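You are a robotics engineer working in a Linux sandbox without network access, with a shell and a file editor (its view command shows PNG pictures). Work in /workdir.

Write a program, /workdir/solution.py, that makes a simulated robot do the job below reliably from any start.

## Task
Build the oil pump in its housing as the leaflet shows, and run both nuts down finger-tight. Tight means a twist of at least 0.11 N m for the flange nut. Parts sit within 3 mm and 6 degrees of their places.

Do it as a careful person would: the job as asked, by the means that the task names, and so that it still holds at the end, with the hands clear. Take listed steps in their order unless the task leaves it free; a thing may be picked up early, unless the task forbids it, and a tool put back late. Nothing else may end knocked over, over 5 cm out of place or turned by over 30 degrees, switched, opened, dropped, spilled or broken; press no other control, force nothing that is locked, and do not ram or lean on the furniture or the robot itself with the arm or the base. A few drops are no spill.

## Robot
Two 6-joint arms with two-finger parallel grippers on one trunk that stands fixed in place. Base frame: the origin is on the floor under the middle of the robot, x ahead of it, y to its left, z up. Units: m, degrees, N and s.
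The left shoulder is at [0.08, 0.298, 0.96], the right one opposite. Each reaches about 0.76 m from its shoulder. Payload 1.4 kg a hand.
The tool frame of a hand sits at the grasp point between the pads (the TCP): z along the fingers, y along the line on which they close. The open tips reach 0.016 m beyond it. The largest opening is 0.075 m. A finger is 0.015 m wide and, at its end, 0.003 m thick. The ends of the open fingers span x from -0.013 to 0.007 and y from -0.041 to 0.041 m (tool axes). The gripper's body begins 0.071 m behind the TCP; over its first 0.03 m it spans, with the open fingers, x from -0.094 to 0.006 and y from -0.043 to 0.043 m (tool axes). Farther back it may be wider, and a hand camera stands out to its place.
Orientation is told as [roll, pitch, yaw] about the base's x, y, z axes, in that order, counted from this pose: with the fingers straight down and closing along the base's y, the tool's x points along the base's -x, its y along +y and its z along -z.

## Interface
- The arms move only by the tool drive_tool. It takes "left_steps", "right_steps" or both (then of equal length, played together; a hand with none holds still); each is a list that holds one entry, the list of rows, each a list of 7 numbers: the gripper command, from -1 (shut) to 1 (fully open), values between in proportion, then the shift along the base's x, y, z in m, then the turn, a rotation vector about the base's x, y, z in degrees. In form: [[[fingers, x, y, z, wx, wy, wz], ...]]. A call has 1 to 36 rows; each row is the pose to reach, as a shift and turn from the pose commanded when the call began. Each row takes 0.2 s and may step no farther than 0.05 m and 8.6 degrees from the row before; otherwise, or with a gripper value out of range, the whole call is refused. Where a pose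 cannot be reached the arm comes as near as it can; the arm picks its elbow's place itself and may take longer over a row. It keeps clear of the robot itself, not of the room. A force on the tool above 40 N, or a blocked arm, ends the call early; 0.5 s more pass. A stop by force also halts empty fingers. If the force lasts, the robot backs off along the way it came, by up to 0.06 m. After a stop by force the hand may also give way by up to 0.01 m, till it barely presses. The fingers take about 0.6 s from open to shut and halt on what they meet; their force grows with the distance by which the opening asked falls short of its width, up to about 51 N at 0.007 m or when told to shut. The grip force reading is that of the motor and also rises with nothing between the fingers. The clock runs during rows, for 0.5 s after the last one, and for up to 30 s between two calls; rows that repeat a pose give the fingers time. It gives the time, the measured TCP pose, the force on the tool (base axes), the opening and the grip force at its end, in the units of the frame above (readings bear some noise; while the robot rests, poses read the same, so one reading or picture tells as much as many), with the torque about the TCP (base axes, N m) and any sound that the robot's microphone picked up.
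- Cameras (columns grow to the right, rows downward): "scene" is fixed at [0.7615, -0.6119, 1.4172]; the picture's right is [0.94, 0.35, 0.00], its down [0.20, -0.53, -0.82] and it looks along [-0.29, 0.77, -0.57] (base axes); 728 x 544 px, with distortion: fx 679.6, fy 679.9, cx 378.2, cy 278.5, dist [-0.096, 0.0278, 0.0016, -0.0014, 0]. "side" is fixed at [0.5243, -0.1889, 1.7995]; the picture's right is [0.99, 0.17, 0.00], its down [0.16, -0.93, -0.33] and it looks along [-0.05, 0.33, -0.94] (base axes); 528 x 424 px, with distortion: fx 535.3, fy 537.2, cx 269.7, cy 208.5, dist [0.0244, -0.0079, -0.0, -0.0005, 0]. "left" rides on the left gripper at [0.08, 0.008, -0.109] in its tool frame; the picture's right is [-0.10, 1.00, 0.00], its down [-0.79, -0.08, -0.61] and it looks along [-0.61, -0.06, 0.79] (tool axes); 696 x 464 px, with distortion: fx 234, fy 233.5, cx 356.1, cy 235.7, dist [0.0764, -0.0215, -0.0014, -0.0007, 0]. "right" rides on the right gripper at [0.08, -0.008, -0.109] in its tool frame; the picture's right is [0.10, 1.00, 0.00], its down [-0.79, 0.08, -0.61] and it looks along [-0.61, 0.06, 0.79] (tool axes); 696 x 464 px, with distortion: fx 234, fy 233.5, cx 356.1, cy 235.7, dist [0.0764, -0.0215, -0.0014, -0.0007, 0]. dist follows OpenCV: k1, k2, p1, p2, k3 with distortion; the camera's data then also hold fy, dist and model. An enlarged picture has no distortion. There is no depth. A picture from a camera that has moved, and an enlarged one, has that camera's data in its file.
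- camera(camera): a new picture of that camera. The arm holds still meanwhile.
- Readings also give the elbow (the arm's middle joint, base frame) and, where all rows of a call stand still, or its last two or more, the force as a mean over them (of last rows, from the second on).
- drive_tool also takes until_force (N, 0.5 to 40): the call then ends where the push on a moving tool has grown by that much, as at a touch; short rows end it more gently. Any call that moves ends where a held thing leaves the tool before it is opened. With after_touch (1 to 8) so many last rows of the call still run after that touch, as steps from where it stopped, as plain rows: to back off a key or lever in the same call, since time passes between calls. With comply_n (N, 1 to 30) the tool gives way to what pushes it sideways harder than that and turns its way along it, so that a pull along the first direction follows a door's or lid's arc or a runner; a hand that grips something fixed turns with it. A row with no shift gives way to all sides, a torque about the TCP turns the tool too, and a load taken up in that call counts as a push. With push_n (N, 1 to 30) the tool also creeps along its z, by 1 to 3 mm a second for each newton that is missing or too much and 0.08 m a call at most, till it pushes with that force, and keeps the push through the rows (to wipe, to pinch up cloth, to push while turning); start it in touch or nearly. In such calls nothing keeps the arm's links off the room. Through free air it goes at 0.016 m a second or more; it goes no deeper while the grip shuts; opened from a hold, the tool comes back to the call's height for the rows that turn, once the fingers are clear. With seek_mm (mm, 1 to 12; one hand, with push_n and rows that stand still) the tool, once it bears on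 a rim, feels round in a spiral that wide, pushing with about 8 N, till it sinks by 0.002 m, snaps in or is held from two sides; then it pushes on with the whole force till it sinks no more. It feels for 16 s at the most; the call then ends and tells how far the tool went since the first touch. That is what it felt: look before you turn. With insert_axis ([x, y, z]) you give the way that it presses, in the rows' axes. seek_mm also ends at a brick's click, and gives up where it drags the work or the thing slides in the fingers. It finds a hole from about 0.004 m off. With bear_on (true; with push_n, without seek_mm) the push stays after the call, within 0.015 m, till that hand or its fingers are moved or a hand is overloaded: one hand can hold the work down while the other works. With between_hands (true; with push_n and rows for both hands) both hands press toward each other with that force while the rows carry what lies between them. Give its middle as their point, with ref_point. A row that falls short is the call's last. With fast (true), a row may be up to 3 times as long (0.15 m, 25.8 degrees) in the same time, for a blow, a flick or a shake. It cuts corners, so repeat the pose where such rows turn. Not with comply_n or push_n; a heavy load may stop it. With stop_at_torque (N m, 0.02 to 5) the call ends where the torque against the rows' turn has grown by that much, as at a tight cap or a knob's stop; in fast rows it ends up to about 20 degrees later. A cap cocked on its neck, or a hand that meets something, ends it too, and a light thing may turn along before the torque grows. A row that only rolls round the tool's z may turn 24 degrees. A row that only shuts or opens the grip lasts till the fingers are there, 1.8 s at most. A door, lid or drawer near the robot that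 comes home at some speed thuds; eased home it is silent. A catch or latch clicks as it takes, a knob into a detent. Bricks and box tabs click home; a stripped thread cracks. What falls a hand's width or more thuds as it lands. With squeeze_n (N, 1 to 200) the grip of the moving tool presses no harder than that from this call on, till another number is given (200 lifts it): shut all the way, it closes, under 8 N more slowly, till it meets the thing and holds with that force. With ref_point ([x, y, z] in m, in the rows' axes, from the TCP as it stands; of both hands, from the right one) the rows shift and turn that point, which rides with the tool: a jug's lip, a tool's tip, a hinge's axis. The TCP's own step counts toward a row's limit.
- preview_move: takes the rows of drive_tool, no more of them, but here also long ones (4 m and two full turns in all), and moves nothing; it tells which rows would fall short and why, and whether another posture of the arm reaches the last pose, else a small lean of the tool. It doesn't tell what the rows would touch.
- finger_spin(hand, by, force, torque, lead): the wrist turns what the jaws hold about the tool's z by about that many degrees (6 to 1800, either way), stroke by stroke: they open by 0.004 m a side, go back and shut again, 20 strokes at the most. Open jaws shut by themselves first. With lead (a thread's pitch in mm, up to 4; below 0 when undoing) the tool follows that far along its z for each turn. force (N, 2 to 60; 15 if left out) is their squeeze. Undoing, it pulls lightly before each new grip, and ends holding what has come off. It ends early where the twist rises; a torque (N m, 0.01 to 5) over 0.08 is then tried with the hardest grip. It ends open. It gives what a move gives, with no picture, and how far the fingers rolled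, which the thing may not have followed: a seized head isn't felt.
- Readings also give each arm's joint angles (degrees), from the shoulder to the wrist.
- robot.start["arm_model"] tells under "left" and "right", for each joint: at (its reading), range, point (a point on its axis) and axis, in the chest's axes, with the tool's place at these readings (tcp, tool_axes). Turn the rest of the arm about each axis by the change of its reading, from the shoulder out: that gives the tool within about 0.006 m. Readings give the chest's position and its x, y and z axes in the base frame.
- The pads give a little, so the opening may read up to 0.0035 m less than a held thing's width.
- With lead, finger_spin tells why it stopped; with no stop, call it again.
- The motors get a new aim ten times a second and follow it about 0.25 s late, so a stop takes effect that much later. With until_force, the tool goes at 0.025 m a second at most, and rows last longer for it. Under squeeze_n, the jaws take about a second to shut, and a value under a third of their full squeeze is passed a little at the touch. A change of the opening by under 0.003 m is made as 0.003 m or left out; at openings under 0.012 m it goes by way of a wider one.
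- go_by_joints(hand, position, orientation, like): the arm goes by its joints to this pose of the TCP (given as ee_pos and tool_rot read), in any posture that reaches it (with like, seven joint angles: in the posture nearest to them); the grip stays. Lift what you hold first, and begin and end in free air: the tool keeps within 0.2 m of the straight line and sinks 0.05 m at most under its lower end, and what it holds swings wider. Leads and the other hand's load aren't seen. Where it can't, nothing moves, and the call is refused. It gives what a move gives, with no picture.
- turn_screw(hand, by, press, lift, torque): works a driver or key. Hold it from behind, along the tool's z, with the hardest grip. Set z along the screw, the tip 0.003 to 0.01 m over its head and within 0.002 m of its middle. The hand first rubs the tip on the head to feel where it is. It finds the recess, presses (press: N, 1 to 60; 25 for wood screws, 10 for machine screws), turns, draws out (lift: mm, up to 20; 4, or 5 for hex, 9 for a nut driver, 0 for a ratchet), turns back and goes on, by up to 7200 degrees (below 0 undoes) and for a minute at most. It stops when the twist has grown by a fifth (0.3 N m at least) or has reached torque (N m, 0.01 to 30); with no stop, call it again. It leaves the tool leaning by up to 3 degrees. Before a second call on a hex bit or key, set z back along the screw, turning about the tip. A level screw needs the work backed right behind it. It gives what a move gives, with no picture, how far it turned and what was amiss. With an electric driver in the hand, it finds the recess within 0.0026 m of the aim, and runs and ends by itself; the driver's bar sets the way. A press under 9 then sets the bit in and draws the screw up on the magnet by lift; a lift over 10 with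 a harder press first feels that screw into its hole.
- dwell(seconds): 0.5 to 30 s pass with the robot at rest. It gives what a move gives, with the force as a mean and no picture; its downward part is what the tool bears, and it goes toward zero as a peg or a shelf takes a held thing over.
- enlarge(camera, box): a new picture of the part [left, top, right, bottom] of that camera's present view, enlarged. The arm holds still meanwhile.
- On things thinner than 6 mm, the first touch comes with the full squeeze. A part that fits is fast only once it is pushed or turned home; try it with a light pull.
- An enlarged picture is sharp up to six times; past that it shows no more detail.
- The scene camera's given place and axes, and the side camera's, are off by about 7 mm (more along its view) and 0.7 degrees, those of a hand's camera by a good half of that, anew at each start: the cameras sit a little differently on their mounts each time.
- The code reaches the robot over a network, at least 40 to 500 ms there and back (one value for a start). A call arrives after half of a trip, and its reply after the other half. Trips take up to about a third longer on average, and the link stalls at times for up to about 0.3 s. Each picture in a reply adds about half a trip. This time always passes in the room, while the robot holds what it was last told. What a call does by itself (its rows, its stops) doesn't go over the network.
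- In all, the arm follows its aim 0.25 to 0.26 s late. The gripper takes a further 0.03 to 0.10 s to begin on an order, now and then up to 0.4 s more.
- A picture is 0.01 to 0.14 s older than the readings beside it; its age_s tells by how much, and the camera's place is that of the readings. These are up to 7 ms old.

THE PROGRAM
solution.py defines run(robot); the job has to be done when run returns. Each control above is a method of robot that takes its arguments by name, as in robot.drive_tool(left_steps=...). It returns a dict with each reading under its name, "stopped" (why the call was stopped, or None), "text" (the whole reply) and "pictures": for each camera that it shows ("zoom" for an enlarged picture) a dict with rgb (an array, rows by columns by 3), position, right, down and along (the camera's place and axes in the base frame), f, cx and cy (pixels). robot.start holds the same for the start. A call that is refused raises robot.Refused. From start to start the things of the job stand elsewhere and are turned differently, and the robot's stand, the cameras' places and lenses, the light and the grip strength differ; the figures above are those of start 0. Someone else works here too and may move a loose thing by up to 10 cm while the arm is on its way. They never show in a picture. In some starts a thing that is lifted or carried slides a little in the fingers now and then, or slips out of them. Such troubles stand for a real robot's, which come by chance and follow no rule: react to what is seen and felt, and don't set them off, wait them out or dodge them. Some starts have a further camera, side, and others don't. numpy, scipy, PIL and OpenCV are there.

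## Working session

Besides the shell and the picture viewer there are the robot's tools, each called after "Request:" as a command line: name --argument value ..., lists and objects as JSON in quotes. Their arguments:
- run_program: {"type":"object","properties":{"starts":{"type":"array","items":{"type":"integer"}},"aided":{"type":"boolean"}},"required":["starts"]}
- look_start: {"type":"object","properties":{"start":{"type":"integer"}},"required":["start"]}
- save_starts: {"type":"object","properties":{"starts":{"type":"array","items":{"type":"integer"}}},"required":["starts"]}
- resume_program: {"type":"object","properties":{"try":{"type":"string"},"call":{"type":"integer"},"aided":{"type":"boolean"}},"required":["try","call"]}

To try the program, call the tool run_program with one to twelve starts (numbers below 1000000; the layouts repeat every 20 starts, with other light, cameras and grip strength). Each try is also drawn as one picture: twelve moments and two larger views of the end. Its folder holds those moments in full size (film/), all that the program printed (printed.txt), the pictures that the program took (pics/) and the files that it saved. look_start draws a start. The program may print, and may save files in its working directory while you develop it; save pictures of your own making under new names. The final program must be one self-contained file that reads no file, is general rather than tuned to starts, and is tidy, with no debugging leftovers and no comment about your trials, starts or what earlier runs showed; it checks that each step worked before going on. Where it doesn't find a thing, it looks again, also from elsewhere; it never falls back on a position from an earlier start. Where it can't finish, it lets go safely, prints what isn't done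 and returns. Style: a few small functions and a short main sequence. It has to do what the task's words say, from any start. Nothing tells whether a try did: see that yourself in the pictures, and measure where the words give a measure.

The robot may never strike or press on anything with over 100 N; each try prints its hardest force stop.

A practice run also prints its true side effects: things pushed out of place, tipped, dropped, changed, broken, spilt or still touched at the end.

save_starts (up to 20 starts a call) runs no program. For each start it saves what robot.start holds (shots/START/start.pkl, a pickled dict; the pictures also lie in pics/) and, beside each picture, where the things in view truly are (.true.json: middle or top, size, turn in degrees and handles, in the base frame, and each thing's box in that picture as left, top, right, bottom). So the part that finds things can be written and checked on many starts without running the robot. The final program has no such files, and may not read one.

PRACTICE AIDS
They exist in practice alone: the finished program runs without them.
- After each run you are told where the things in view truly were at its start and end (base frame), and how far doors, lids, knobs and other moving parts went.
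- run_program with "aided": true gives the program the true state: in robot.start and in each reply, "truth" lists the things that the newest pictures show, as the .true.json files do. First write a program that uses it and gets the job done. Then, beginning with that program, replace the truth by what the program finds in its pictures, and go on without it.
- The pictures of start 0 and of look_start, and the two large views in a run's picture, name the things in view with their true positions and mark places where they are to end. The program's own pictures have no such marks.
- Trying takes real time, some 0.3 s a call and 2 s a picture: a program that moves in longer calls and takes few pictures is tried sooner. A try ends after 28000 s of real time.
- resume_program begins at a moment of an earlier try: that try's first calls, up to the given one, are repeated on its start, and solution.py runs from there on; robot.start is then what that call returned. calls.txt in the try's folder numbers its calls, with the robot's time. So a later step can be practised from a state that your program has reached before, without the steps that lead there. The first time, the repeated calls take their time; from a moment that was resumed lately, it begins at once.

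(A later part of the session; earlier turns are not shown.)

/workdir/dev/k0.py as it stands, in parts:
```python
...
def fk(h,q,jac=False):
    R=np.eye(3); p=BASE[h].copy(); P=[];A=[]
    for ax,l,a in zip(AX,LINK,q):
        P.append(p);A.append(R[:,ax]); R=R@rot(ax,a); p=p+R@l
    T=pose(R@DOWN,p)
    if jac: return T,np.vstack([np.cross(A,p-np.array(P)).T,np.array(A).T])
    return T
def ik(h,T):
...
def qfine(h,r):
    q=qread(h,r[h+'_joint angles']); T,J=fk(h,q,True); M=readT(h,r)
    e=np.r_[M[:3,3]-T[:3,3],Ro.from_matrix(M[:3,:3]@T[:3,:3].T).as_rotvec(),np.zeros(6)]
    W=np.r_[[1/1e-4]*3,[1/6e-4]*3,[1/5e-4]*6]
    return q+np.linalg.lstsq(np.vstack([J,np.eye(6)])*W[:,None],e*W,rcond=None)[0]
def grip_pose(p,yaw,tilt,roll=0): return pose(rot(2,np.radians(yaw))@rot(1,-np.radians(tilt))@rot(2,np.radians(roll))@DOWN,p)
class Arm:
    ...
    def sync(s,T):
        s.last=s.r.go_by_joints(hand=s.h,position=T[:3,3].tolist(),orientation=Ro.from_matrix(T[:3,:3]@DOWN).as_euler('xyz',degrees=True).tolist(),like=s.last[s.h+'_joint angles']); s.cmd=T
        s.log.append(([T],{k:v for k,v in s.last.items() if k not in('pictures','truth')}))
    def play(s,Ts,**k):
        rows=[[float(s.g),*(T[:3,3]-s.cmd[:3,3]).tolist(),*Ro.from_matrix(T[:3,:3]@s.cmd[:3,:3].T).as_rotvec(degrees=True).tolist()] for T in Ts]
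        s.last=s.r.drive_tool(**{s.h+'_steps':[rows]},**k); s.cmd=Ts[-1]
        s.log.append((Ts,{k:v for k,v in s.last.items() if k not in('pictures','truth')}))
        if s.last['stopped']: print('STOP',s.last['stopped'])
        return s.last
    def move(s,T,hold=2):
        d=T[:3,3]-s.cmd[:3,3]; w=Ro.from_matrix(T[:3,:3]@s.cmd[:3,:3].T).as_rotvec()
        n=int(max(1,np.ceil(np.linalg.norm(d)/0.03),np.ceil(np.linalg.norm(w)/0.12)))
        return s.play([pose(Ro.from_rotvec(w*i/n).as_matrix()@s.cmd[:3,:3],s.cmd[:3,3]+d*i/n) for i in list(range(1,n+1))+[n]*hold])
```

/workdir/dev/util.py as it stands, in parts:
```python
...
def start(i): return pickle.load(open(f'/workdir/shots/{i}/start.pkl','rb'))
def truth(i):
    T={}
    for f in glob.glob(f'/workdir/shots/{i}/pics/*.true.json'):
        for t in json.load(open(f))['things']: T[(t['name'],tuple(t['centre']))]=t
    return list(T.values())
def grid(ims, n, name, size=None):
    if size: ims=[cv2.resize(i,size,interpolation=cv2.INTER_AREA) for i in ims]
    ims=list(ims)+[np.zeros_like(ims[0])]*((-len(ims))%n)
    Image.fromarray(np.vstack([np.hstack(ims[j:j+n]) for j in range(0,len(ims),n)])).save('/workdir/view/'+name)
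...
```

View /workdir/start0/pics/000_scene.png

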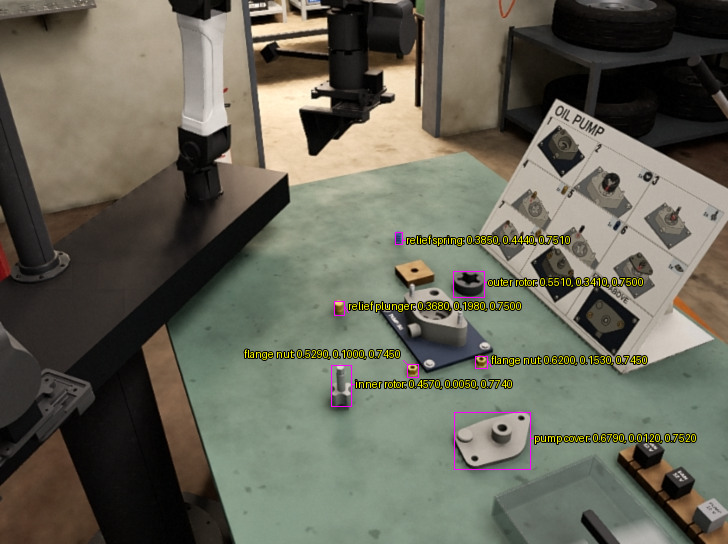

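```bash
cd /workdir/dev; cat > t1.py <<'E'
from util import *
grid([start(i)['pictures']['scene']['rgb'] for i in range(20)],4,'a.png',(485,362))
grid([start(i)['pictures']['side']['rgb'] for i in range(20)],5,'b.png',(396,318))
for i in range(20):
    print(i,' | '.join(f"{t['name'].split()[0][:3]}{t['name'].split()[-1][:3]} {t['centre'][0]:.3f} {t['centre'][1]:.3f} {t['yaw']:.0f}" for t in sorted(truth(i),key=lambda t:t['name']) if t['name'] in('outer rotor','inner rotor','relief plunger','relief spring','pump cover','flange nut')))
print({t['name'] for i in range(20) for t in truth(i)})
E
python t1.py; ls ../view
```

```text
0 flanut 0.620 0.153 -19 | flanut 0.529 0.100 -14 | innrot 0.457 0.005 -114 | outrot 0.551 0.341 132 | pumcov 0.679 0.012 45 | relplu 0.368 0.198 29 | relspr 0.385 0.444 -139
1 flanut 0.654 -0.085 -40 | flanut 0.442 0.020 32 | innrot 0.464 -0.094 129 | outrot 0.411 0.260 93 | pumcov 0.493 -0.204 -98 | relplu 0.526 0.202 -106 | relspr 0.473 0.065 155
2 flanut 0.432 -0.092 -58 | flanut 0.672 -0.068 -92 | innrot 0.667 -0.154 -99 | outrot 0.466 0.297 -8 | pumcov 0.486 -0.189 -45 | relplu 0.349 0.234 -141 | relspr 0.422 0.015 -177
3 flanut 0.351 -0.120 -15 | flanut 0.510 -0.009 114 | innrot 0.526 -0.206 -60 | outrot 0.394 0.102 150 | pumcov 0.479 -0.378 -74 | relplu 0.461 0.132 -176 | relspr 0.642 -0.037 147
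4 flanut 0.569 -0.339 43 | flanut 0.618 -0.210 -73 | innrot 0.531 -0.208 28 | outrot 0.570 0.186 -2 | pumcov 0.439 -0.014 -31 | relplu 0.517 0.078 1 | relspr 0.661 0.057 6
5 flanut 0.476 -0.224 -100 | flanut 0.427 -0.206 -17 | innrot 0.508 -0.147 68 | outrot 0.326 -0.222 -73 | pumcov 0.595 -0.183 -96 | relplu 0.320 0.200 140 | relspr 0.337 0.160 -63
6 flanut 0.556 -0.391 20 | flanut 0.516 -0.181 11 | innrot 0.519 0.189 -170 | outrot 0.581 -0.236 -61 | pumcov 0.400 -0.155 147 | relplu 0.437 -0.033 127 | relspr 0.400 0.018 89
7 flanut 0.623 -0.198 -93 | flanut 0.578 -0.194 106 | innrot 0.411 0.329 -112 | outrot 0.465 0.148 137 | pumcov 0.471 -0.137 -109 | relplu 0.406 0.261 122 | relspr 0.567 0.286 136
8 flanut 0.642 -0.157 82 | flanut 0.453 -0.034 -123 | innrot 0.669 -0.093 -99 | outrot 0.358 0.140 -106 | pumcov 0.348 0.024 -50 | relplu 0.502 0.146 104 | relspr 0.602 0.022 -113
9 flanut 0.411 -0.279 -135 | flanut 0.495 0.002 -64 | innrot 0.351 -0.230 80 | outrot 0.376 0.038 9 | pumcov 0.558 -0.301 29 | relplu 0.456 0.030 48 | relspr 0.599 0.089 -173
10 flanut 0.485 0.031 -112 | flanut 0.385 -0.298 1 | innrot 0.349 -0.191 -150 | outrot 0.425 0.131 42 | pumcov 0.618 -0.259 84 | relplu 0.432 -0.232 155 | relspr 0.555 0.110 -142
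11 flanut 0.303 -0.189 -73 | flanut 0.504 0.157 -178 | innrot 0.536 0.272 134 | outrot 0.387 0.219 -143 | pumcov 0.625 0.007 -88 | relplu 0.483 0.341 -141 | relspr 0.403 -0.076 120
12 flanut 0.371 0.085 59 | flanut 0.435 -0.007 -46 | innrot 0.288 0.146 50 | outrot 0.395 0.156 -50 | pumcov 0.616 0.006 -84 | relplu 0.520 0.310 -32 | relspr 0.633 0.198 -94
13 flanut 0.327 -0.098 93 | flanut 0.418 0.063 -71 | innrot 0.638 -0.268 -101 | outrot 0.376 0.196 -31 | pumcov 0.517 -0.178 -130 | relplu 0.390 -0.024 54 | relspr 0.387 0.299 -111
14 flanut 0.526 -0.233 8 | flanut 0.405 -0.300 -98 | innrot 0.474 0.153 -89 | outrot 0.642 -0.073 -111 | pumcov 0.416 0.043 76 | relplu 0.564 0.196 -156 | relspr 0.671 0.027 116
15 flanut 0.609 -0.263 -156 | flanut 0.423 -0.099 116 | innrot 0.467 -0.198 2 | outrot 0.479 0.214 144 | pumcov 0.635 -0.137 155 | relplu 0.446 -0.150 145 | relspr 0.441 0.063 -171
16 flanut 0.384 -0.135 53 | flanut 0.377 -0.299 33 | innrot 0.466 0.104 95 | outrot 0.343 0.042 -83 | pumcov 0.556 -0.230 -74 | relplu 0.539 0.214 86 | relspr 0.389 -0.095 -44
17 flanut 0.435 -0.269 152 | flanut 0.344 -0.271 173 | innrot 0.460 -0.173 154 | outrot 0.419 -0.032 -31 | pumcov 0.568 -0.162 -157 | relplu 0.486 0.240 77 | relspr 0.571 0.207 99
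18 flanut 0.443 0.065 76 | flanut 0.406 0.096 159 | innrot 0.387 0.196 -36 | outrot 0.628 0.018 119 | pumcov 0.460 -0.186 106 | relplu 0.449 0.116 -53 | relspr 0.455 -0.005 22
19 flanut 0.437 0.076 40 | flanut 0.465 0.169 -9 | innrot 0.440 0.229 -163 | outrot 0.517 -0.060 -69 | pumcov 0.417 -0.171 0 | relplu 0.639 0.235 -161 | relspr 0.506 0.259 17
{'relief plunger', 'horn relay', 'relief spring', 'inner rotor', 'pump cover', 'outer rotor', 'pump relay', 'panel cover', 'fan relay', 'flange nut'}
a.png
b.png
s0.png
s10.png
```

View /workdir/view/a.png

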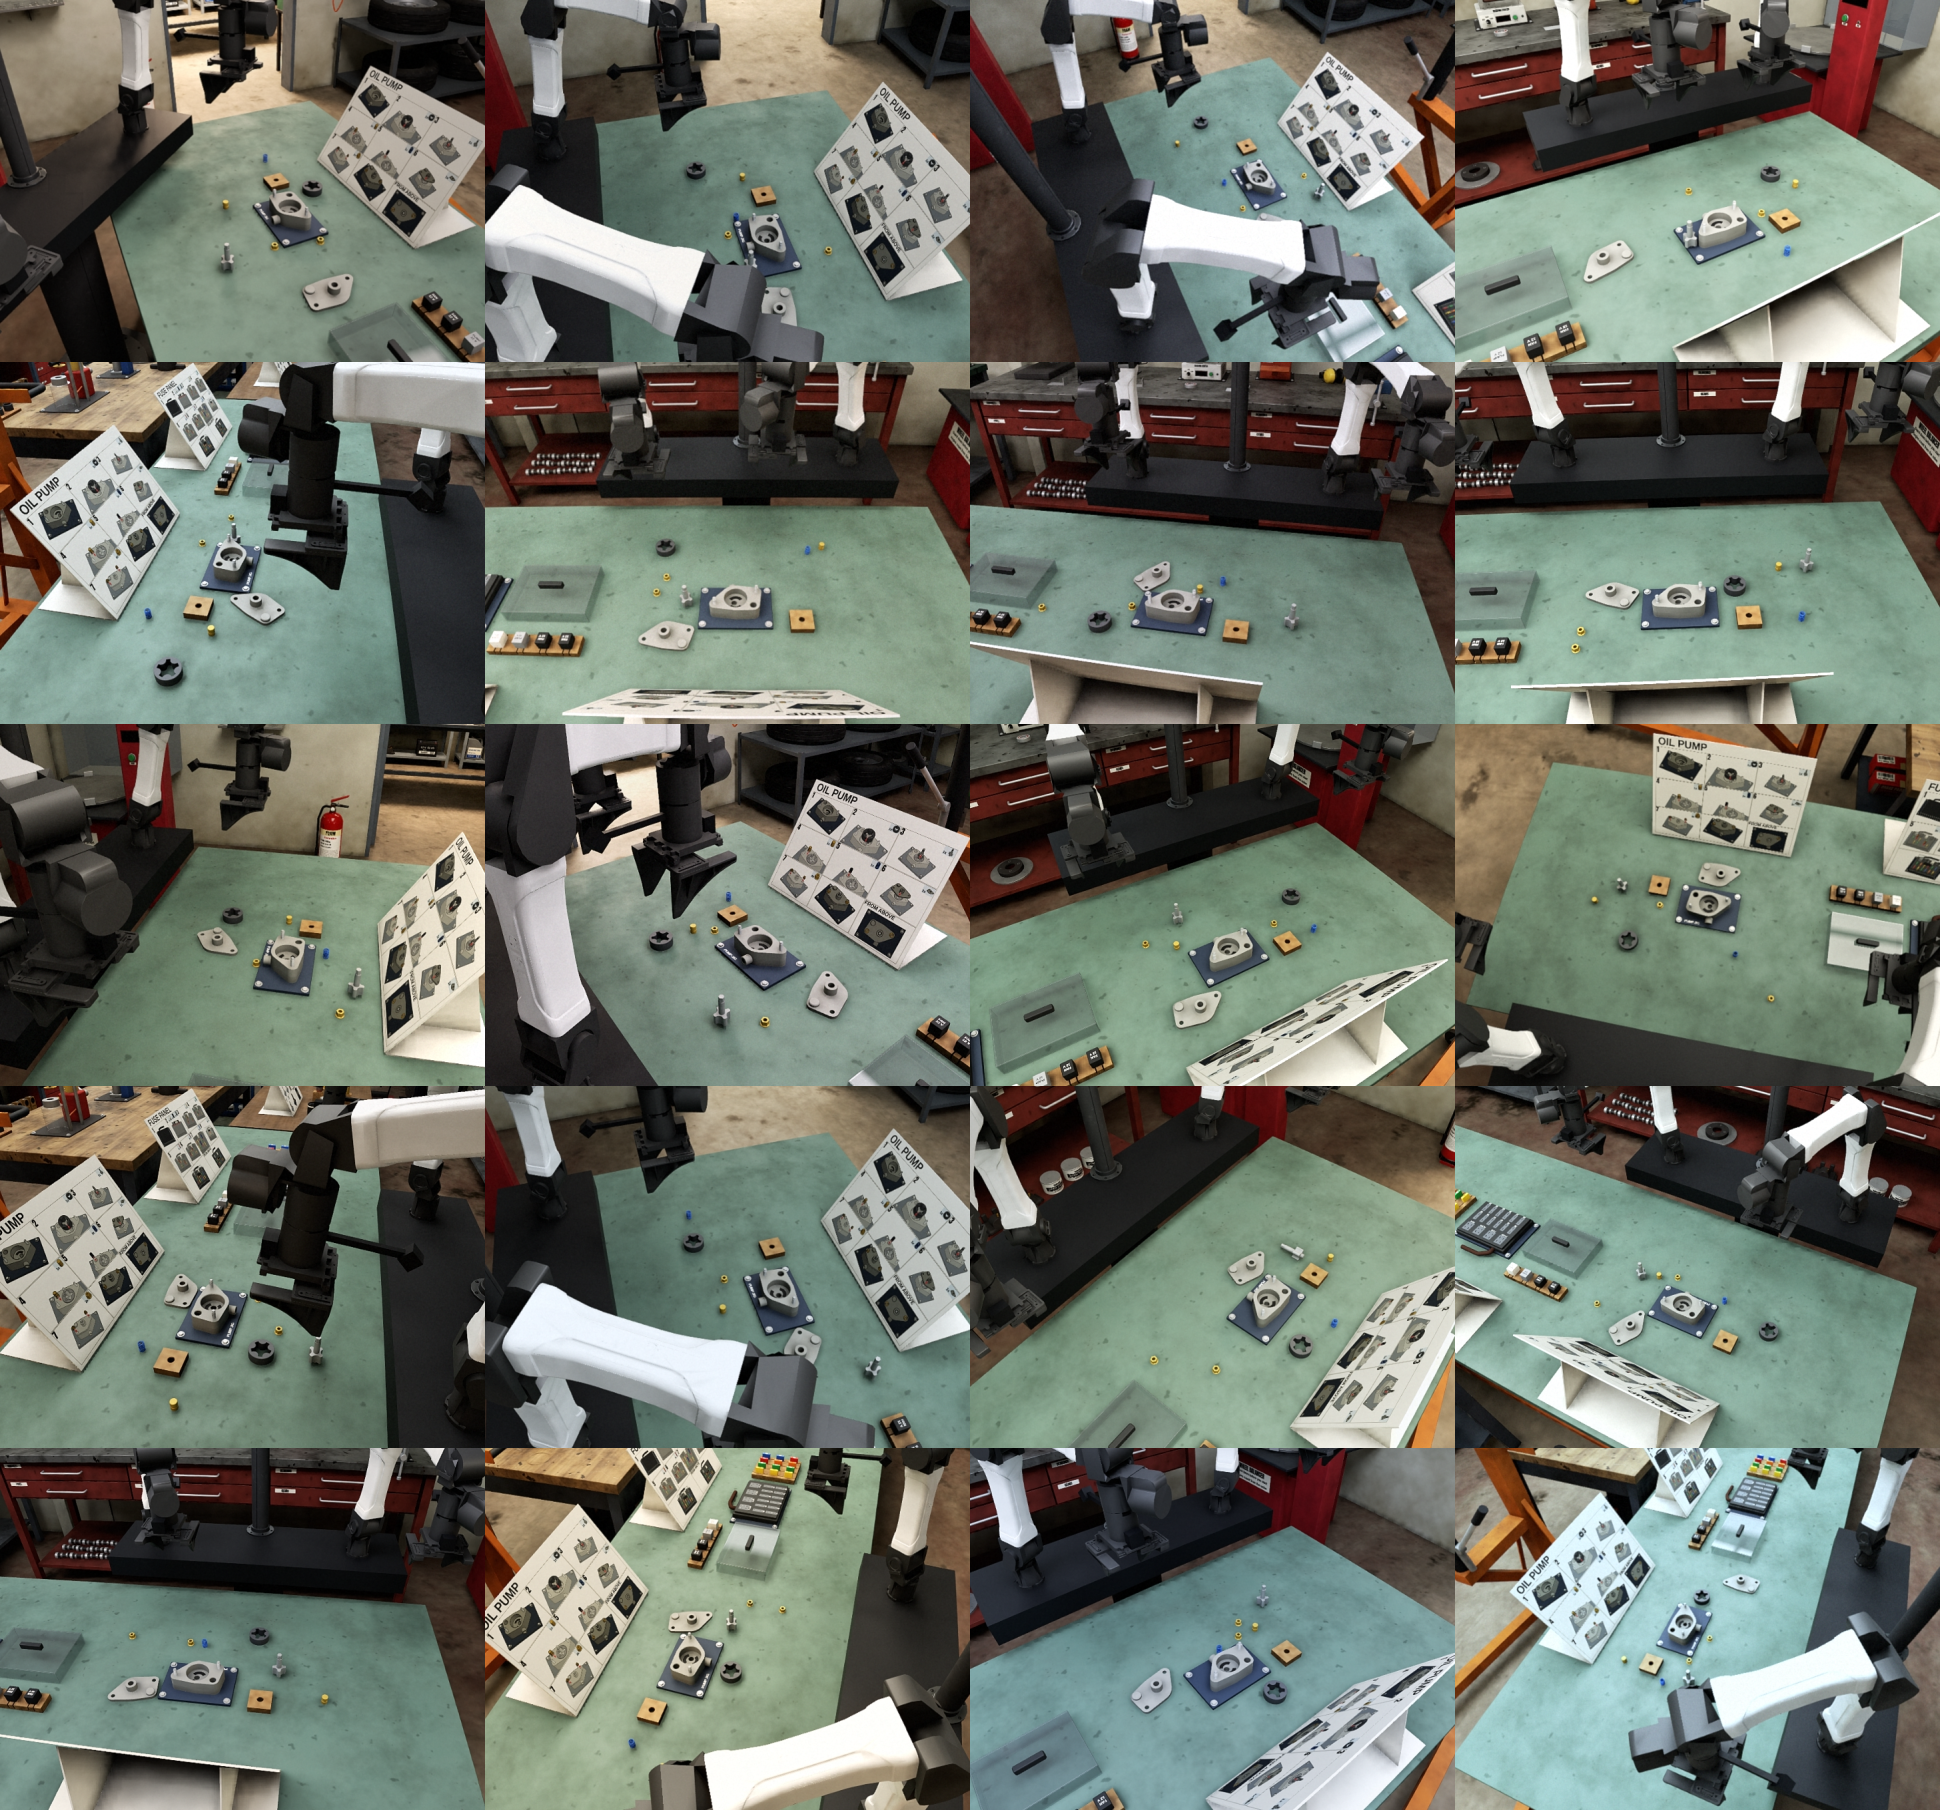

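View /workdir/view/b.png

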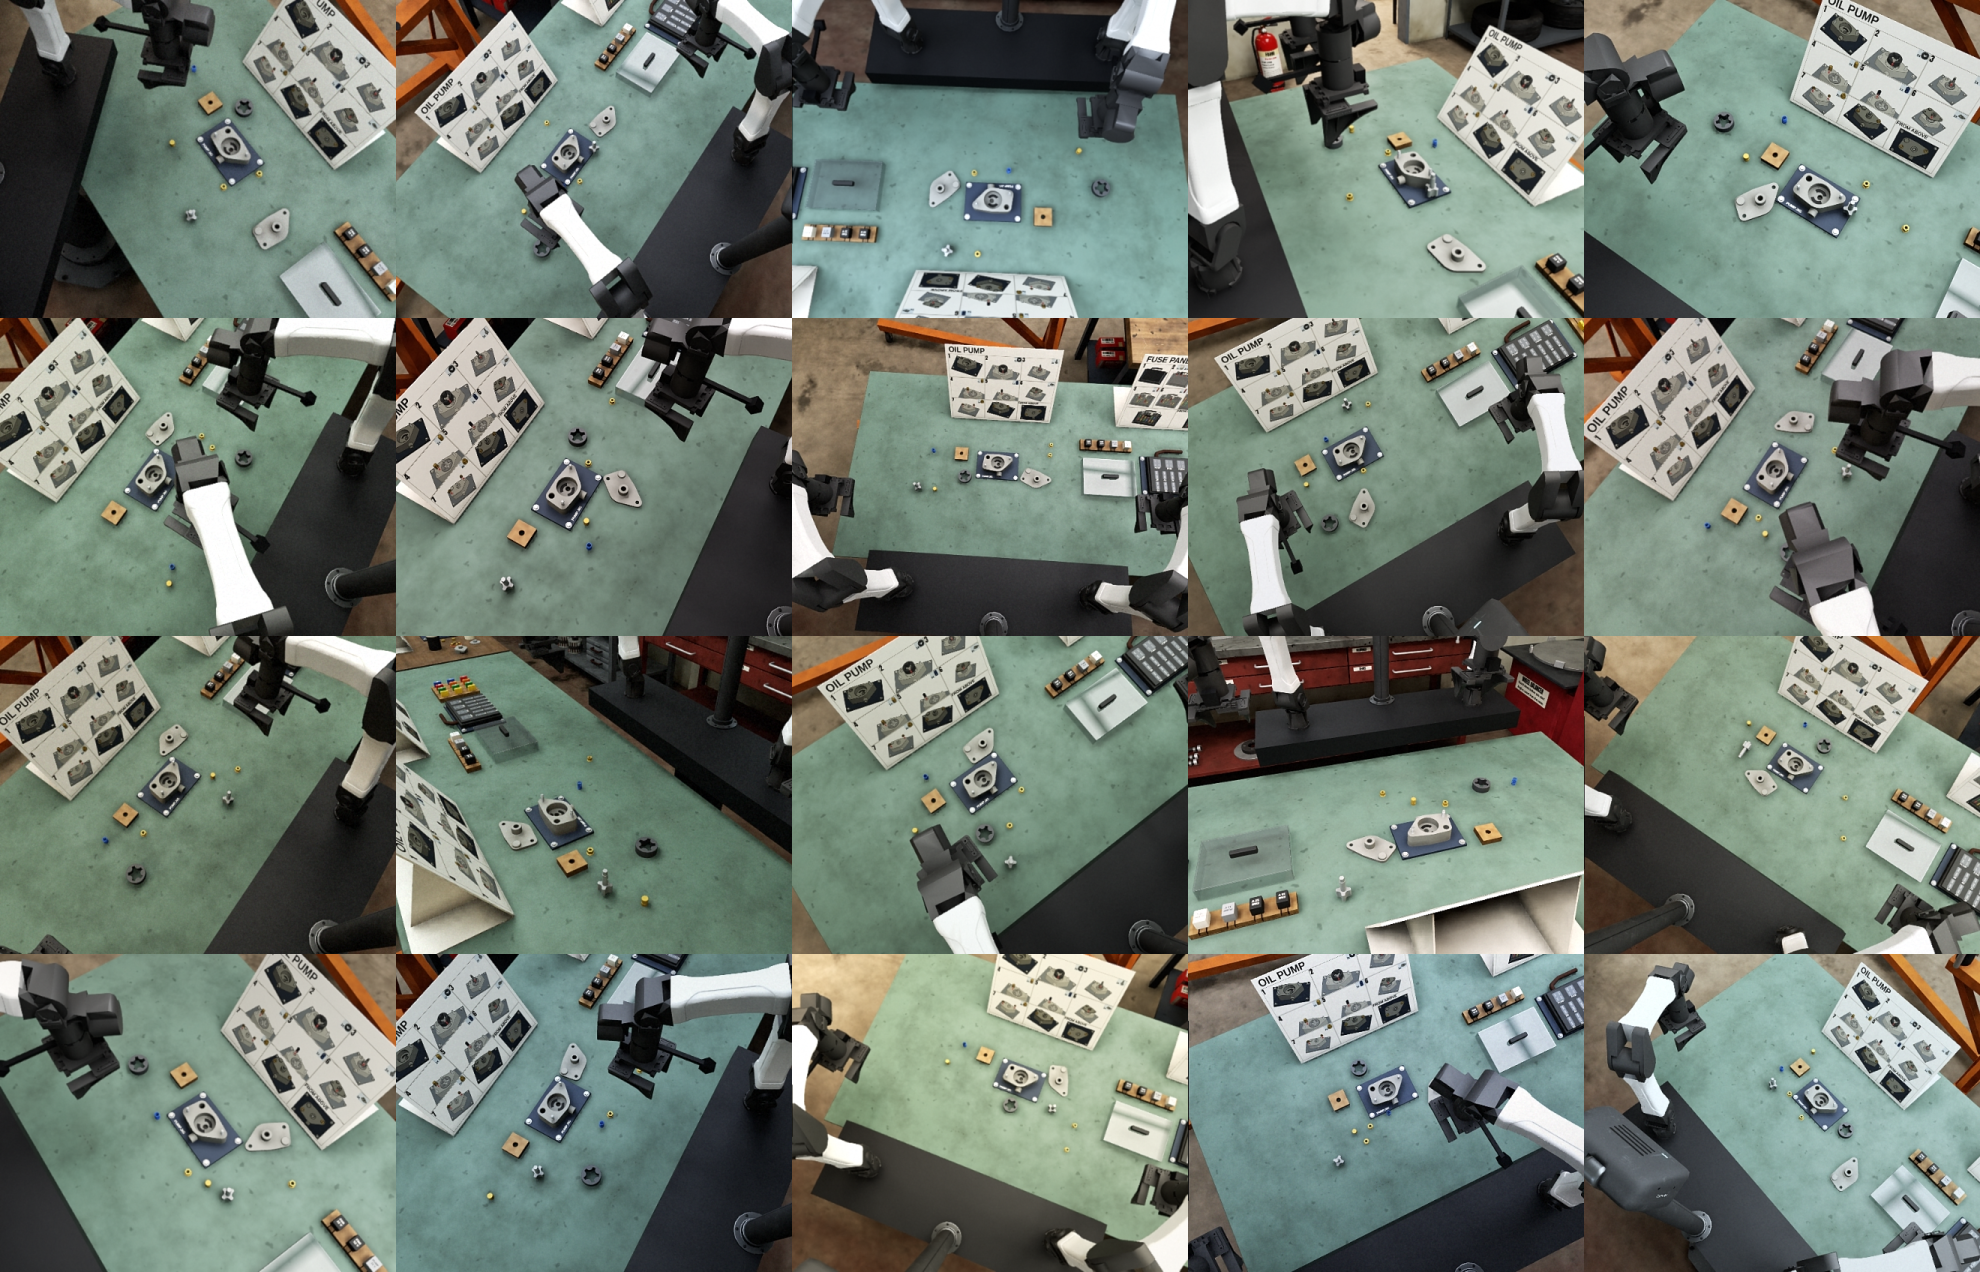

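```bash
cd /workdir; df -h . | tail -1; du -sh runs/*; ls runs/007_start7 runs/007_start7/pics | head -30; head -5 runs/007_start7/calls.txt; cat > solution.py <<'E'
import sys; sys.path.insert(0,'/workdir/dev')
from k0 import *
import pickle
def run(robot):
    rng=np.random.default_rng(int(robot.start['pictures']['scene']['f']*10))
    B=np.radians([0.35,1.6,1.1,0.9,0.7,0.65]); out=[]
    arms={h:Arm(robot,h) for h in('left','right')}
    home={h:grip_pose([0.28,0.48*s,0.99],20*s,5) for h,s in(('left',1),('right',-1))}
    for h,a in arms.items(): a.sync(home[h])
    for h,s in(('left',1),):
        a=arms[h]; T=grip_pose([0.5,0.02*s,0.87],-30*s,25); a.move(T); q0=ik(h,T)
        for i in range(360):
            q=qfine(h,a.last); k=1+i%3
            sg=np.where(rng.uniform(-1,1,6)*0.02<q0-q,1,-1)
            amp=sg*(B*rng.uniform(0.7,1.3,6)+np.radians(rng.uniform(0,1.2 if k==1 else .6,6)))*(rng.uniform(size=6)<0.6)
            P=fk(h,q+amp); C=fk(h,q); prev=ik(h,a.cmd)
            try: a.play([P]*k+[C])
            except robot.Refused as e: print(e); continue
            out.append((k,q,amp,prev,qfine(h,a.last),a.last['time']))
    print(a.last['text'])
    pickle.dump(out,open('data.pkl','wb'))
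E
```

```text
/dev/vda        252G  2.5G   79G   4% /
15M	runs/002_start0
8.6M	runs/004_start0
179M	runs/005_start11
180M	runs/005_start27
176M	runs/005_start7
6.8M	runs/006_start9
149M	runs/007_start17
147M	runs/007_start7
runs/007_start7:
calls.txt
data.pkl
film
film.png
pics
printed.txt
solution.py

runs/007_start7/pics:
000_left.json
000_left.png
000_right.json
000_right.png
000_scene.json
000_scene.png
000_side.json
000_side.png
006_zoom.json
006_zoom.png
008_zoom.json
008_zoom.png
011_zoom.json
011_zoom.png
013_zoom.json
013_zoom.png
016_zoom.json
016_zoom.png
021_zoom.json
021_zoom.png
1 1.1 s go_by_joints
2 2.2 s go_by_joints
3 6.2 s drive_tool
4 8.0 s drive_tool
5 8.3 s enlarge
```

Request:
run_program --starts '[7,11,17,27]' --aided true

```text
start 7: the program ran to its end; ended at 534 s after 363 calls; force stops 0; side effects: none; picture: runs/008_start7/film.png
truly, at the start (base frame, m): outer rotor middle [0.465, 0.148, 0.75], turned 137.0 degrees; inner rotor middle [0.411, 0.329, 0.774], turned -112.0 degrees; relief plunger middle [0.406, 0.261, 0.75], turned 122.0 degrees; relief spring middle [0.567, 0.286, 0.751], turned 136.0 degrees; pump cover middle [0.471, -0.137, 0.752], turned -109.0 degrees; flange nut middle [0.623, -0.198, 0.745], turned -93.0 degrees; flange nut middle [0.578, -0.194, 0.745], turned 106.0 degrees; panel cover middle [0.49, -0.42, 0.768], turned -90.0 degrees; pump relay middle [0.63, -0.446, 0.764], turned -90.0 degrees; horn relay middle [0.63, -0.498, 0.764], turned -90.0 degrees; fan relay middle [0.63, -0.394, 0.764], turned -90.0 degrees; fan relay middle [0.63, -0.342, 0.764], turned -90.0 degrees
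truly, at the end (base frame, m): outer rotor middle [0.465, 0.148, 0.75], turned 137.0 degrees; inner rotor middle [0.411, 0.329, 0.774], turned -112.0 degrees; relief plunger middle [0.406, 0.261, 0.75], turned 122.0 degrees; relief spring middle [0.567, 0.286, 0.751], turned 136.0 degrees; pump cover middle [0.471, -0.137, 0.752], turned -109.0 degrees; flange nut middle [0.623, -0.198, 0.745], turned -93.0 degrees; flange nut middle [0.578, -0.194, 0.745], turned 106.0 degrees; panel cover middle [0.49, -0.42, 0.768], turned -90.0 degrees; leaflet middle [0.819, 0.02, 0.873], turned -90.0 degrees; fan relay middle [0.63, -0.342, 0.764], turned -90.0 degrees; horn relay middle [0.63, -0.498, 0.764], turned -90.0 degrees; pump relay middle [0.63, -0.446, 0.764], turned -90.0 degrees; fan relay middle [0.63, -0.394, 0.764], turned -90.0 degrees
time: 533.6
left_ee_pos: [0.4984, 0.0226, 0.8678]
left_tool_rot: [0.3, -24.3, -30.1]
left_wrist_force: [-1.4, 0.8, -0.4]
left_torque: [0.0, 0.01, 0.03]
left_gripper_width: 0.075
left_grip_force: 0.0
left_joint angles: [32.6, 46.2, 0.0, 66.1, 43.3, 91.3, 2.3]
left_elbow: [0.2381, 0.187, 1.1429]
right_ee_pos: [0.2745, -0.4769, 0.99]
right_tool_rot: [-0.3, -4.1, -19.1]
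right_wrist_force: [-4.3, 4.4, -3.9]
right_torque: [0.0, 0.09, 0.08]
right_gripper_width: 0.075
right_grip_force: 0.1
right_joint angles: [-37.3, 6.7, 0.0, 94.6, 74.7, 89.0, -18.1]
right_elbow: [0.1009, -0.331, 1.222]
left joints allow a turn about the tool's z of: [120.0, -120.0]
chest position: [0.0002, 0.0002, 0.9599]
chest axes: [[1.0, 0.0, 0.0], [0.0, 1.0, 0.0], [0.0, 0.0, 1.0]]

start 11: the program ran to its end; ended at 435 s after 363 calls; force stops 0; side effects: none; picture: runs/008_start11/film.png
truly, at the start (base frame, m): outer rotor middle [0.387, 0.219, 0.75], turned -143.0 degrees; inner rotor middle [0.536, 0.272, 0.774], turned 134.0 degrees; relief plunger middle [0.483, 0.341, 0.75], turned -141.0 degrees; relief spring middle [0.403, -0.076, 0.751], turned 120.0 degrees; pump cover middle [0.625, 0.007, 0.752], turned -88.0 degrees; flange nut middle [0.303, -0.189, 0.745], turned -73.0 degrees; flange nut middle [0.504, 0.157, 0.745], turned -178.0 degrees; panel cover middle [0.49, -0.42, 0.768], turned -90.0 degrees; fan relay middle [0.63, -0.394, 0.764], turned -90.0 degrees; pump relay middle [0.63, -0.446, 0.764], turned -90.0 degrees; fan relay middle [0.63, -0.342, 0.764], turned -90.0 degrees; horn relay middle [0.63, -0.498, 0.764], turned -90.0 degrees
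truly, at the end (base frame, m): outer rotor middle [0.387, 0.219, 0.75], turned -143.0 degrees; inner rotor middle [0.536, 0.272, 0.774], turned 134.0 degrees; relief plunger middle [0.483, 0.341, 0.75], turned -141.0 degrees; relief spring middle [0.403, -0.076, 0.751], turned 120.0 degrees; pump cover middle [0.625, 0.007, 0.752], turned -88.0 degrees; flange nut middle [0.303, -0.189, 0.745], turned -73.0 degrees; flange nut middle [0.504, 0.157, 0.745], turned -178.0 degrees; panel cover middle [0.49, -0.42, 0.768], turned -90.0 degrees; leaflet middle [0.819, 0.02, 0.873], turned -90.0 degrees; fan relay middle [0.63, -0.342, 0.764], turned -90.0 degrees; horn relay middle [0.63, -0.498, 0.764], turned -90.0 degrees; pump relay middle [0.63, -0.446, 0.764], turned -90.0 degrees; fan relay middle [0.63, -0.394, 0.764], turned -90.0 degrees
time: 435.2
left_ee_pos: [0.4934, 0.0176, 0.8571]
left_tool_rot: [-0.1, -23.2, -30.7]
left_wrist_force: [3.7, -2.4, 1.4]
left_torque: [0.06, 0.06, 0.0]
left_gripper_width: 0.0749
left_grip_force: 0.1
left_joint angles: [33.2, 47.5, 0.0, 66.2, 43.2, 90.9, 2.3]
left_elbow: [0.2401, 0.183, 1.1391]
right_ee_pos: [0.2746, -0.4777, 0.9901]
right_tool_rot: [-0.4, -4.3, -19.5]
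right_wrist_force: [-3.6, 3.4, -2.1]
right_torque: [-0.02, 0.07, 0.03]
right_gripper_width: 0.0749
right_grip_force: 0.0
right_joint angles: [-37.4, 6.6, 0.0, 94.7, 74.5, 89.0, -17.9]
right_elbow: [0.1001, -0.3312, 1.222]
left joints allow a turn about the tool's z of: [120.0, -110.0]
chest position: [0.0001, -0.0001, 0.9602]
chest axes: [[1.0, 0.0, 0.0], [0.0, 1.0, 0.0], [0.0, 0.0, 1.0]]

start 17: the program ran to its end; ended at 550 s after 363 calls; force stops 0; side effects: none; picture: runs/008_start17/film.png
truly, at the start (base frame, m): outer rotor middle [0.419, -0.032, 0.75], turned -31.0 degrees; inner rotor middle [0.46, -0.173, 0.774], turned 154.0 degrees; relief plunger middle [0.486, 0.24, 0.75], turned 77.0 degrees; relief spring middle [0.571, 0.207, 0.751], turned 99.0 degrees; pump cover middle [0.568, -0.162, 0.752], turned -157.0 degrees; flange nut middle [0.435, -0.269, 0.745], turned 152.0 degrees; flange nut middle [0.344, -0.271, 0.745], turned 173.0 degrees; panel cover middle [0.49, -0.47, 0.768], turned -90.0 degrees; pump relay middle [0.63, -0.496, 0.764], turned -90.0 degrees; fan relay middle [0.63, -0.444, 0.764], turned -90.0 degrees; horn relay middle [0.63, -0.548, 0.764], turned -90.0 degrees; fan relay middle [0.63, -0.392, 0.764], turned -90.0 degrees
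truly, at the end (base frame, m): outer rotor middle [0.419, -0.032, 0.75], turned -31.0 degrees; inner rotor middle [0.46, -0.173, 0.774], turned 154.0 degrees; relief plunger middle [0.486, 0.24, 0.75], turned 77.0 degrees; relief spring middle [0.571, 0.207, 0.751], turned 99.0 degrees; pump cover middle [0.568, -0.162, 0.752], turned -157.0 degrees; flange nut middle [0.435, -0.269, 0.745], turned 152.0 degrees; flange nut middle [0.344, -0.271, 0.745], turned 173.0 degrees; panel cover middle [0.49, -0.47, 0.768], turned -90.0 degrees; leaflet middle [0.819, -0.03, 0.873], turned -90.0 degrees; pump relay middle [0.63, -0.496, 0.764], turned -90.0 degrees; fan relay middle [0.63, -0.444, 0.764], turned -90.0 degrees; horn relay middle [0.63, -0.548, 0.764], turned -90.0 degrees; fan relay middle [0.63, -0.392, 0.764], turned -90.0 degrees
time: 549.6
left_ee_pos: [0.4885, 0.0173, 0.8639]
left_tool_rot: [0.4, -23.6, -31.5]
left_wrist_force: [0.1, -0.3, 0.3]
left_torque: [0.0, -0.04, -0.03]
left_gripper_width: 0.0749
left_grip_force: 0.0
left_joint angles: [33.7, 45.8, 0.0, 67.7, 43.0, 91.3, 2.0]
left_elbow: [0.234, 0.1839, 1.144]
right_ee_pos: [0.2732, -0.4786, 0.9898]
right_tool_rot: [-0.2, -4.3, -19.6]
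right_wrist_force: [-5.2, 3.2, -3.6]
right_torque: [-0.01, 0.09, 0.09]
right_gripper_width: 0.0749
right_grip_force: 0.1
right_joint angles: [-37.8, 6.6, 0.0, 94.8, 74.5, 88.8, -18.1]
right_elbow: [0.1001, -0.3311, 1.2221]
left joints allow a turn about the tool's z of: [120.0, -120.0]
chest position: [-0.0, -0.0, 0.96]
chest axes: [[1.0, 0.0, 0.0], [0.0, 1.0, 0.0], [0.0, 0.0, 1.0]]

start 27: the program ran to its end; ended at 490 s after 363 calls; force stops 0; side effects: none; picture: runs/008_start27/film.png
truly, at the start (base frame, m): outer rotor middle [0.465, 0.148, 0.75], turned 137.0 degrees; inner rotor middle [0.411, 0.329, 0.774], turned -112.0 degrees; relief plunger middle [0.406, 0.262, 0.75], turned 122.0 degrees; relief spring middle [0.566, 0.286, 0.751], turned 137.0 degrees; pump cover middle [0.471, -0.137, 0.752], turned -109.0 degrees; flange nut middle [0.623, -0.198, 0.745], turned -93.0 degrees; flange nut middle [0.578, -0.193, 0.745], turned 106.0 degrees; panel cover middle [0.49, -0.42, 0.768], turned -90.0 degrees; pump relay middle [0.63, -0.446, 0.764], turned -90.0 degrees; horn relay middle [0.63, -0.498, 0.764], turned -90.0 degrees; fan relay middle [0.63, -0.394, 0.764], turned -90.0 degrees; fan relay middle [0.63, -0.342, 0.764], turned -90.0 degrees
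truly, at the end (base frame, m): outer rotor middle [0.465, 0.148, 0.75], turned 137.0 degrees; inner rotor middle [0.411, 0.329, 0.774], turned -112.0 degrees; relief plunger middle [0.406, 0.262, 0.75], turned 122.0 degrees; pump cover middle [0.471, -0.137, 0.752], turned -109.0 degrees; flange nut middle [0.623, -0.198, 0.745], turned -93.0 degrees; flange nut middle [0.578, -0.193, 0.745], turned 106.0 degrees; panel cover middle [0.49, -0.42, 0.768], turned -90.0 degrees; leaflet middle [0.819, 0.02, 0.873], turned -90.0 degrees; fan relay middle [0.63, -0.342, 0.764], turned -90.0 degrees; horn relay middle [0.63, -0.498, 0.764], turned -90.0 degrees; pump relay middle [0.63, -0.446, 0.764], turned -90.0 degrees; fan relay middle [0.63, -0.394, 0.764], turned -90.0 degrees
time: 489.5
left_ee_pos: [0.4911, 0.0195, 0.8633]
left_tool_rot: [0.4, -23.3, -30.1]
left_wrist_force: [2.1, -1.3, 0.6]
left_torque: [0.01, 0.0, 0.05]
left_gripper_width: 0.0749
left_grip_force: 0.1
left_joint angles: [33.3, 46.4, 0.0, 66.6, 43.8, 91.6, 3.0]
left_elbow: [0.236, 0.184, 1.1421]
right_ee_pos: [0.2748, -0.477, 0.9902]
right_tool_rot: [-0.4, -4.3, -19.1]
right_wrist_force: [-4.5, 4.3, -2.0]
right_torque: [-0.05, 0.07, 0.07]
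right_gripper_width: 0.0749
right_grip_force: 0.1
right_joint angles: [-37.3, 6.6, 0.0, 94.7, 74.5, 89.0, -18.2]
right_elbow: [0.1, -0.3299, 1.222]
left joints allow a turn about the tool's z of: [120.0, -110.0]
chest position: [-0.0001, -0.0001, 0.9601]
chest axes: [[1.0, 0.0, 0.0], [0.0, 1.0, 0.0], [0.0, 0.0, 1.0]]
```

```bash
ls /workdir/runs
```

```text
002_start0
004_start0
005_start11
005_start27
005_start7
006_start9
007_start17
007_start7
008_start11
008_start17
008_start27
008_start7
```

```bash
cd /workdir/dev; ls -l --time-style=full-iso ../runs/008_*/data.pkl; cat >> util.py <<'E'
def scatter(series,xr,yr,title='',size=(320,260),line=False):
    W,H=size; im=np.full((H,W,3),255,np.uint8)
    f=lambda x,y:(int((x-xr[0])/(xr[1]-xr[0])*(W-1)),int((yr[1]-y)/(yr[1]-yr[0])*(H-1)))
    for r,ax in((xr,0),(yr,1)):
        st=10**np.floor(np.log10((r[1]-r[0])/2)); st=st/2 if (r[1]-r[0])/st<4 else st
        for t in np.arange(np.ceil(r[0]/st),r[1]/st)*st:
            a,b=(f(t,yr[0]),f(t,yr[1])) if ax==0 else (f(xr[0],t),f(xr[1],t))
            cv2.line(im,a,b,(215,215,215)); cv2.putText(im,f'{t:g}',(a[0]+1,a[1]-2),0,0.33,(0,0,0))
    for (x,y),c in zip(series,[(220,0,0),(0,150,0),(0,0,255),(200,120,0),(160,0,160),(0,160,160),(0,0,0)]*9):
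        P=[f(np.clip(a,*xr),np.clip(b,*yr)) for a,b in zip(x,y)]
        for p in P: cv2.circle(im,p,1,c,-1)
        if line and P: cv2.polylines(im,[np.array(P)],False,c)
    cv2.putText(im,title,(30,12),0,0.45,(0,0,0)); cv2.rectangle(im,(0,0),(W-1,H-1),(0,0,0)); return im
E
cat > t2.py <<'E'
from util import *
ims=[]
for st in(7,11,17,27):
    D=pickle.load(open(f'../runs/008_start{st}/data.pkl','rb'))
    k=np.array([d[0] for d in D]); A=np.degrees([d[2] for d in D]); dq=np.degrees([d[4]-d[1] for d in D])
    for j in range(6): ims.append(scatter([(A[k==n,j],dq[k==n,j]) for n in(1,2,3)],np.array([-1,1])*abs(A[:,j]).max(),(-1.2,1.2),f'{st} j{j+1}'))
grid(ims,6,'a.png')
E
python t2.py
```

```text
-rw-r--r-- 1 agent agent 117491 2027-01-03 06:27:06.087402966 +0000 ../runs/008_start11/data.pkl
-rw-r--r-- 1 agent agent 117491 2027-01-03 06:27:56.671400695 +0000 ../runs/008_start17/data.pkl
-rw-r--r-- 1 agent agent 117491 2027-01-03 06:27:27.792300640 +0000 ../runs/008_start27/data.pkl
-rw-r--r-- 1 agent agent 117491 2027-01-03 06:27:47.135401123 +0000 ../runs/008_start7/data.pkl
```

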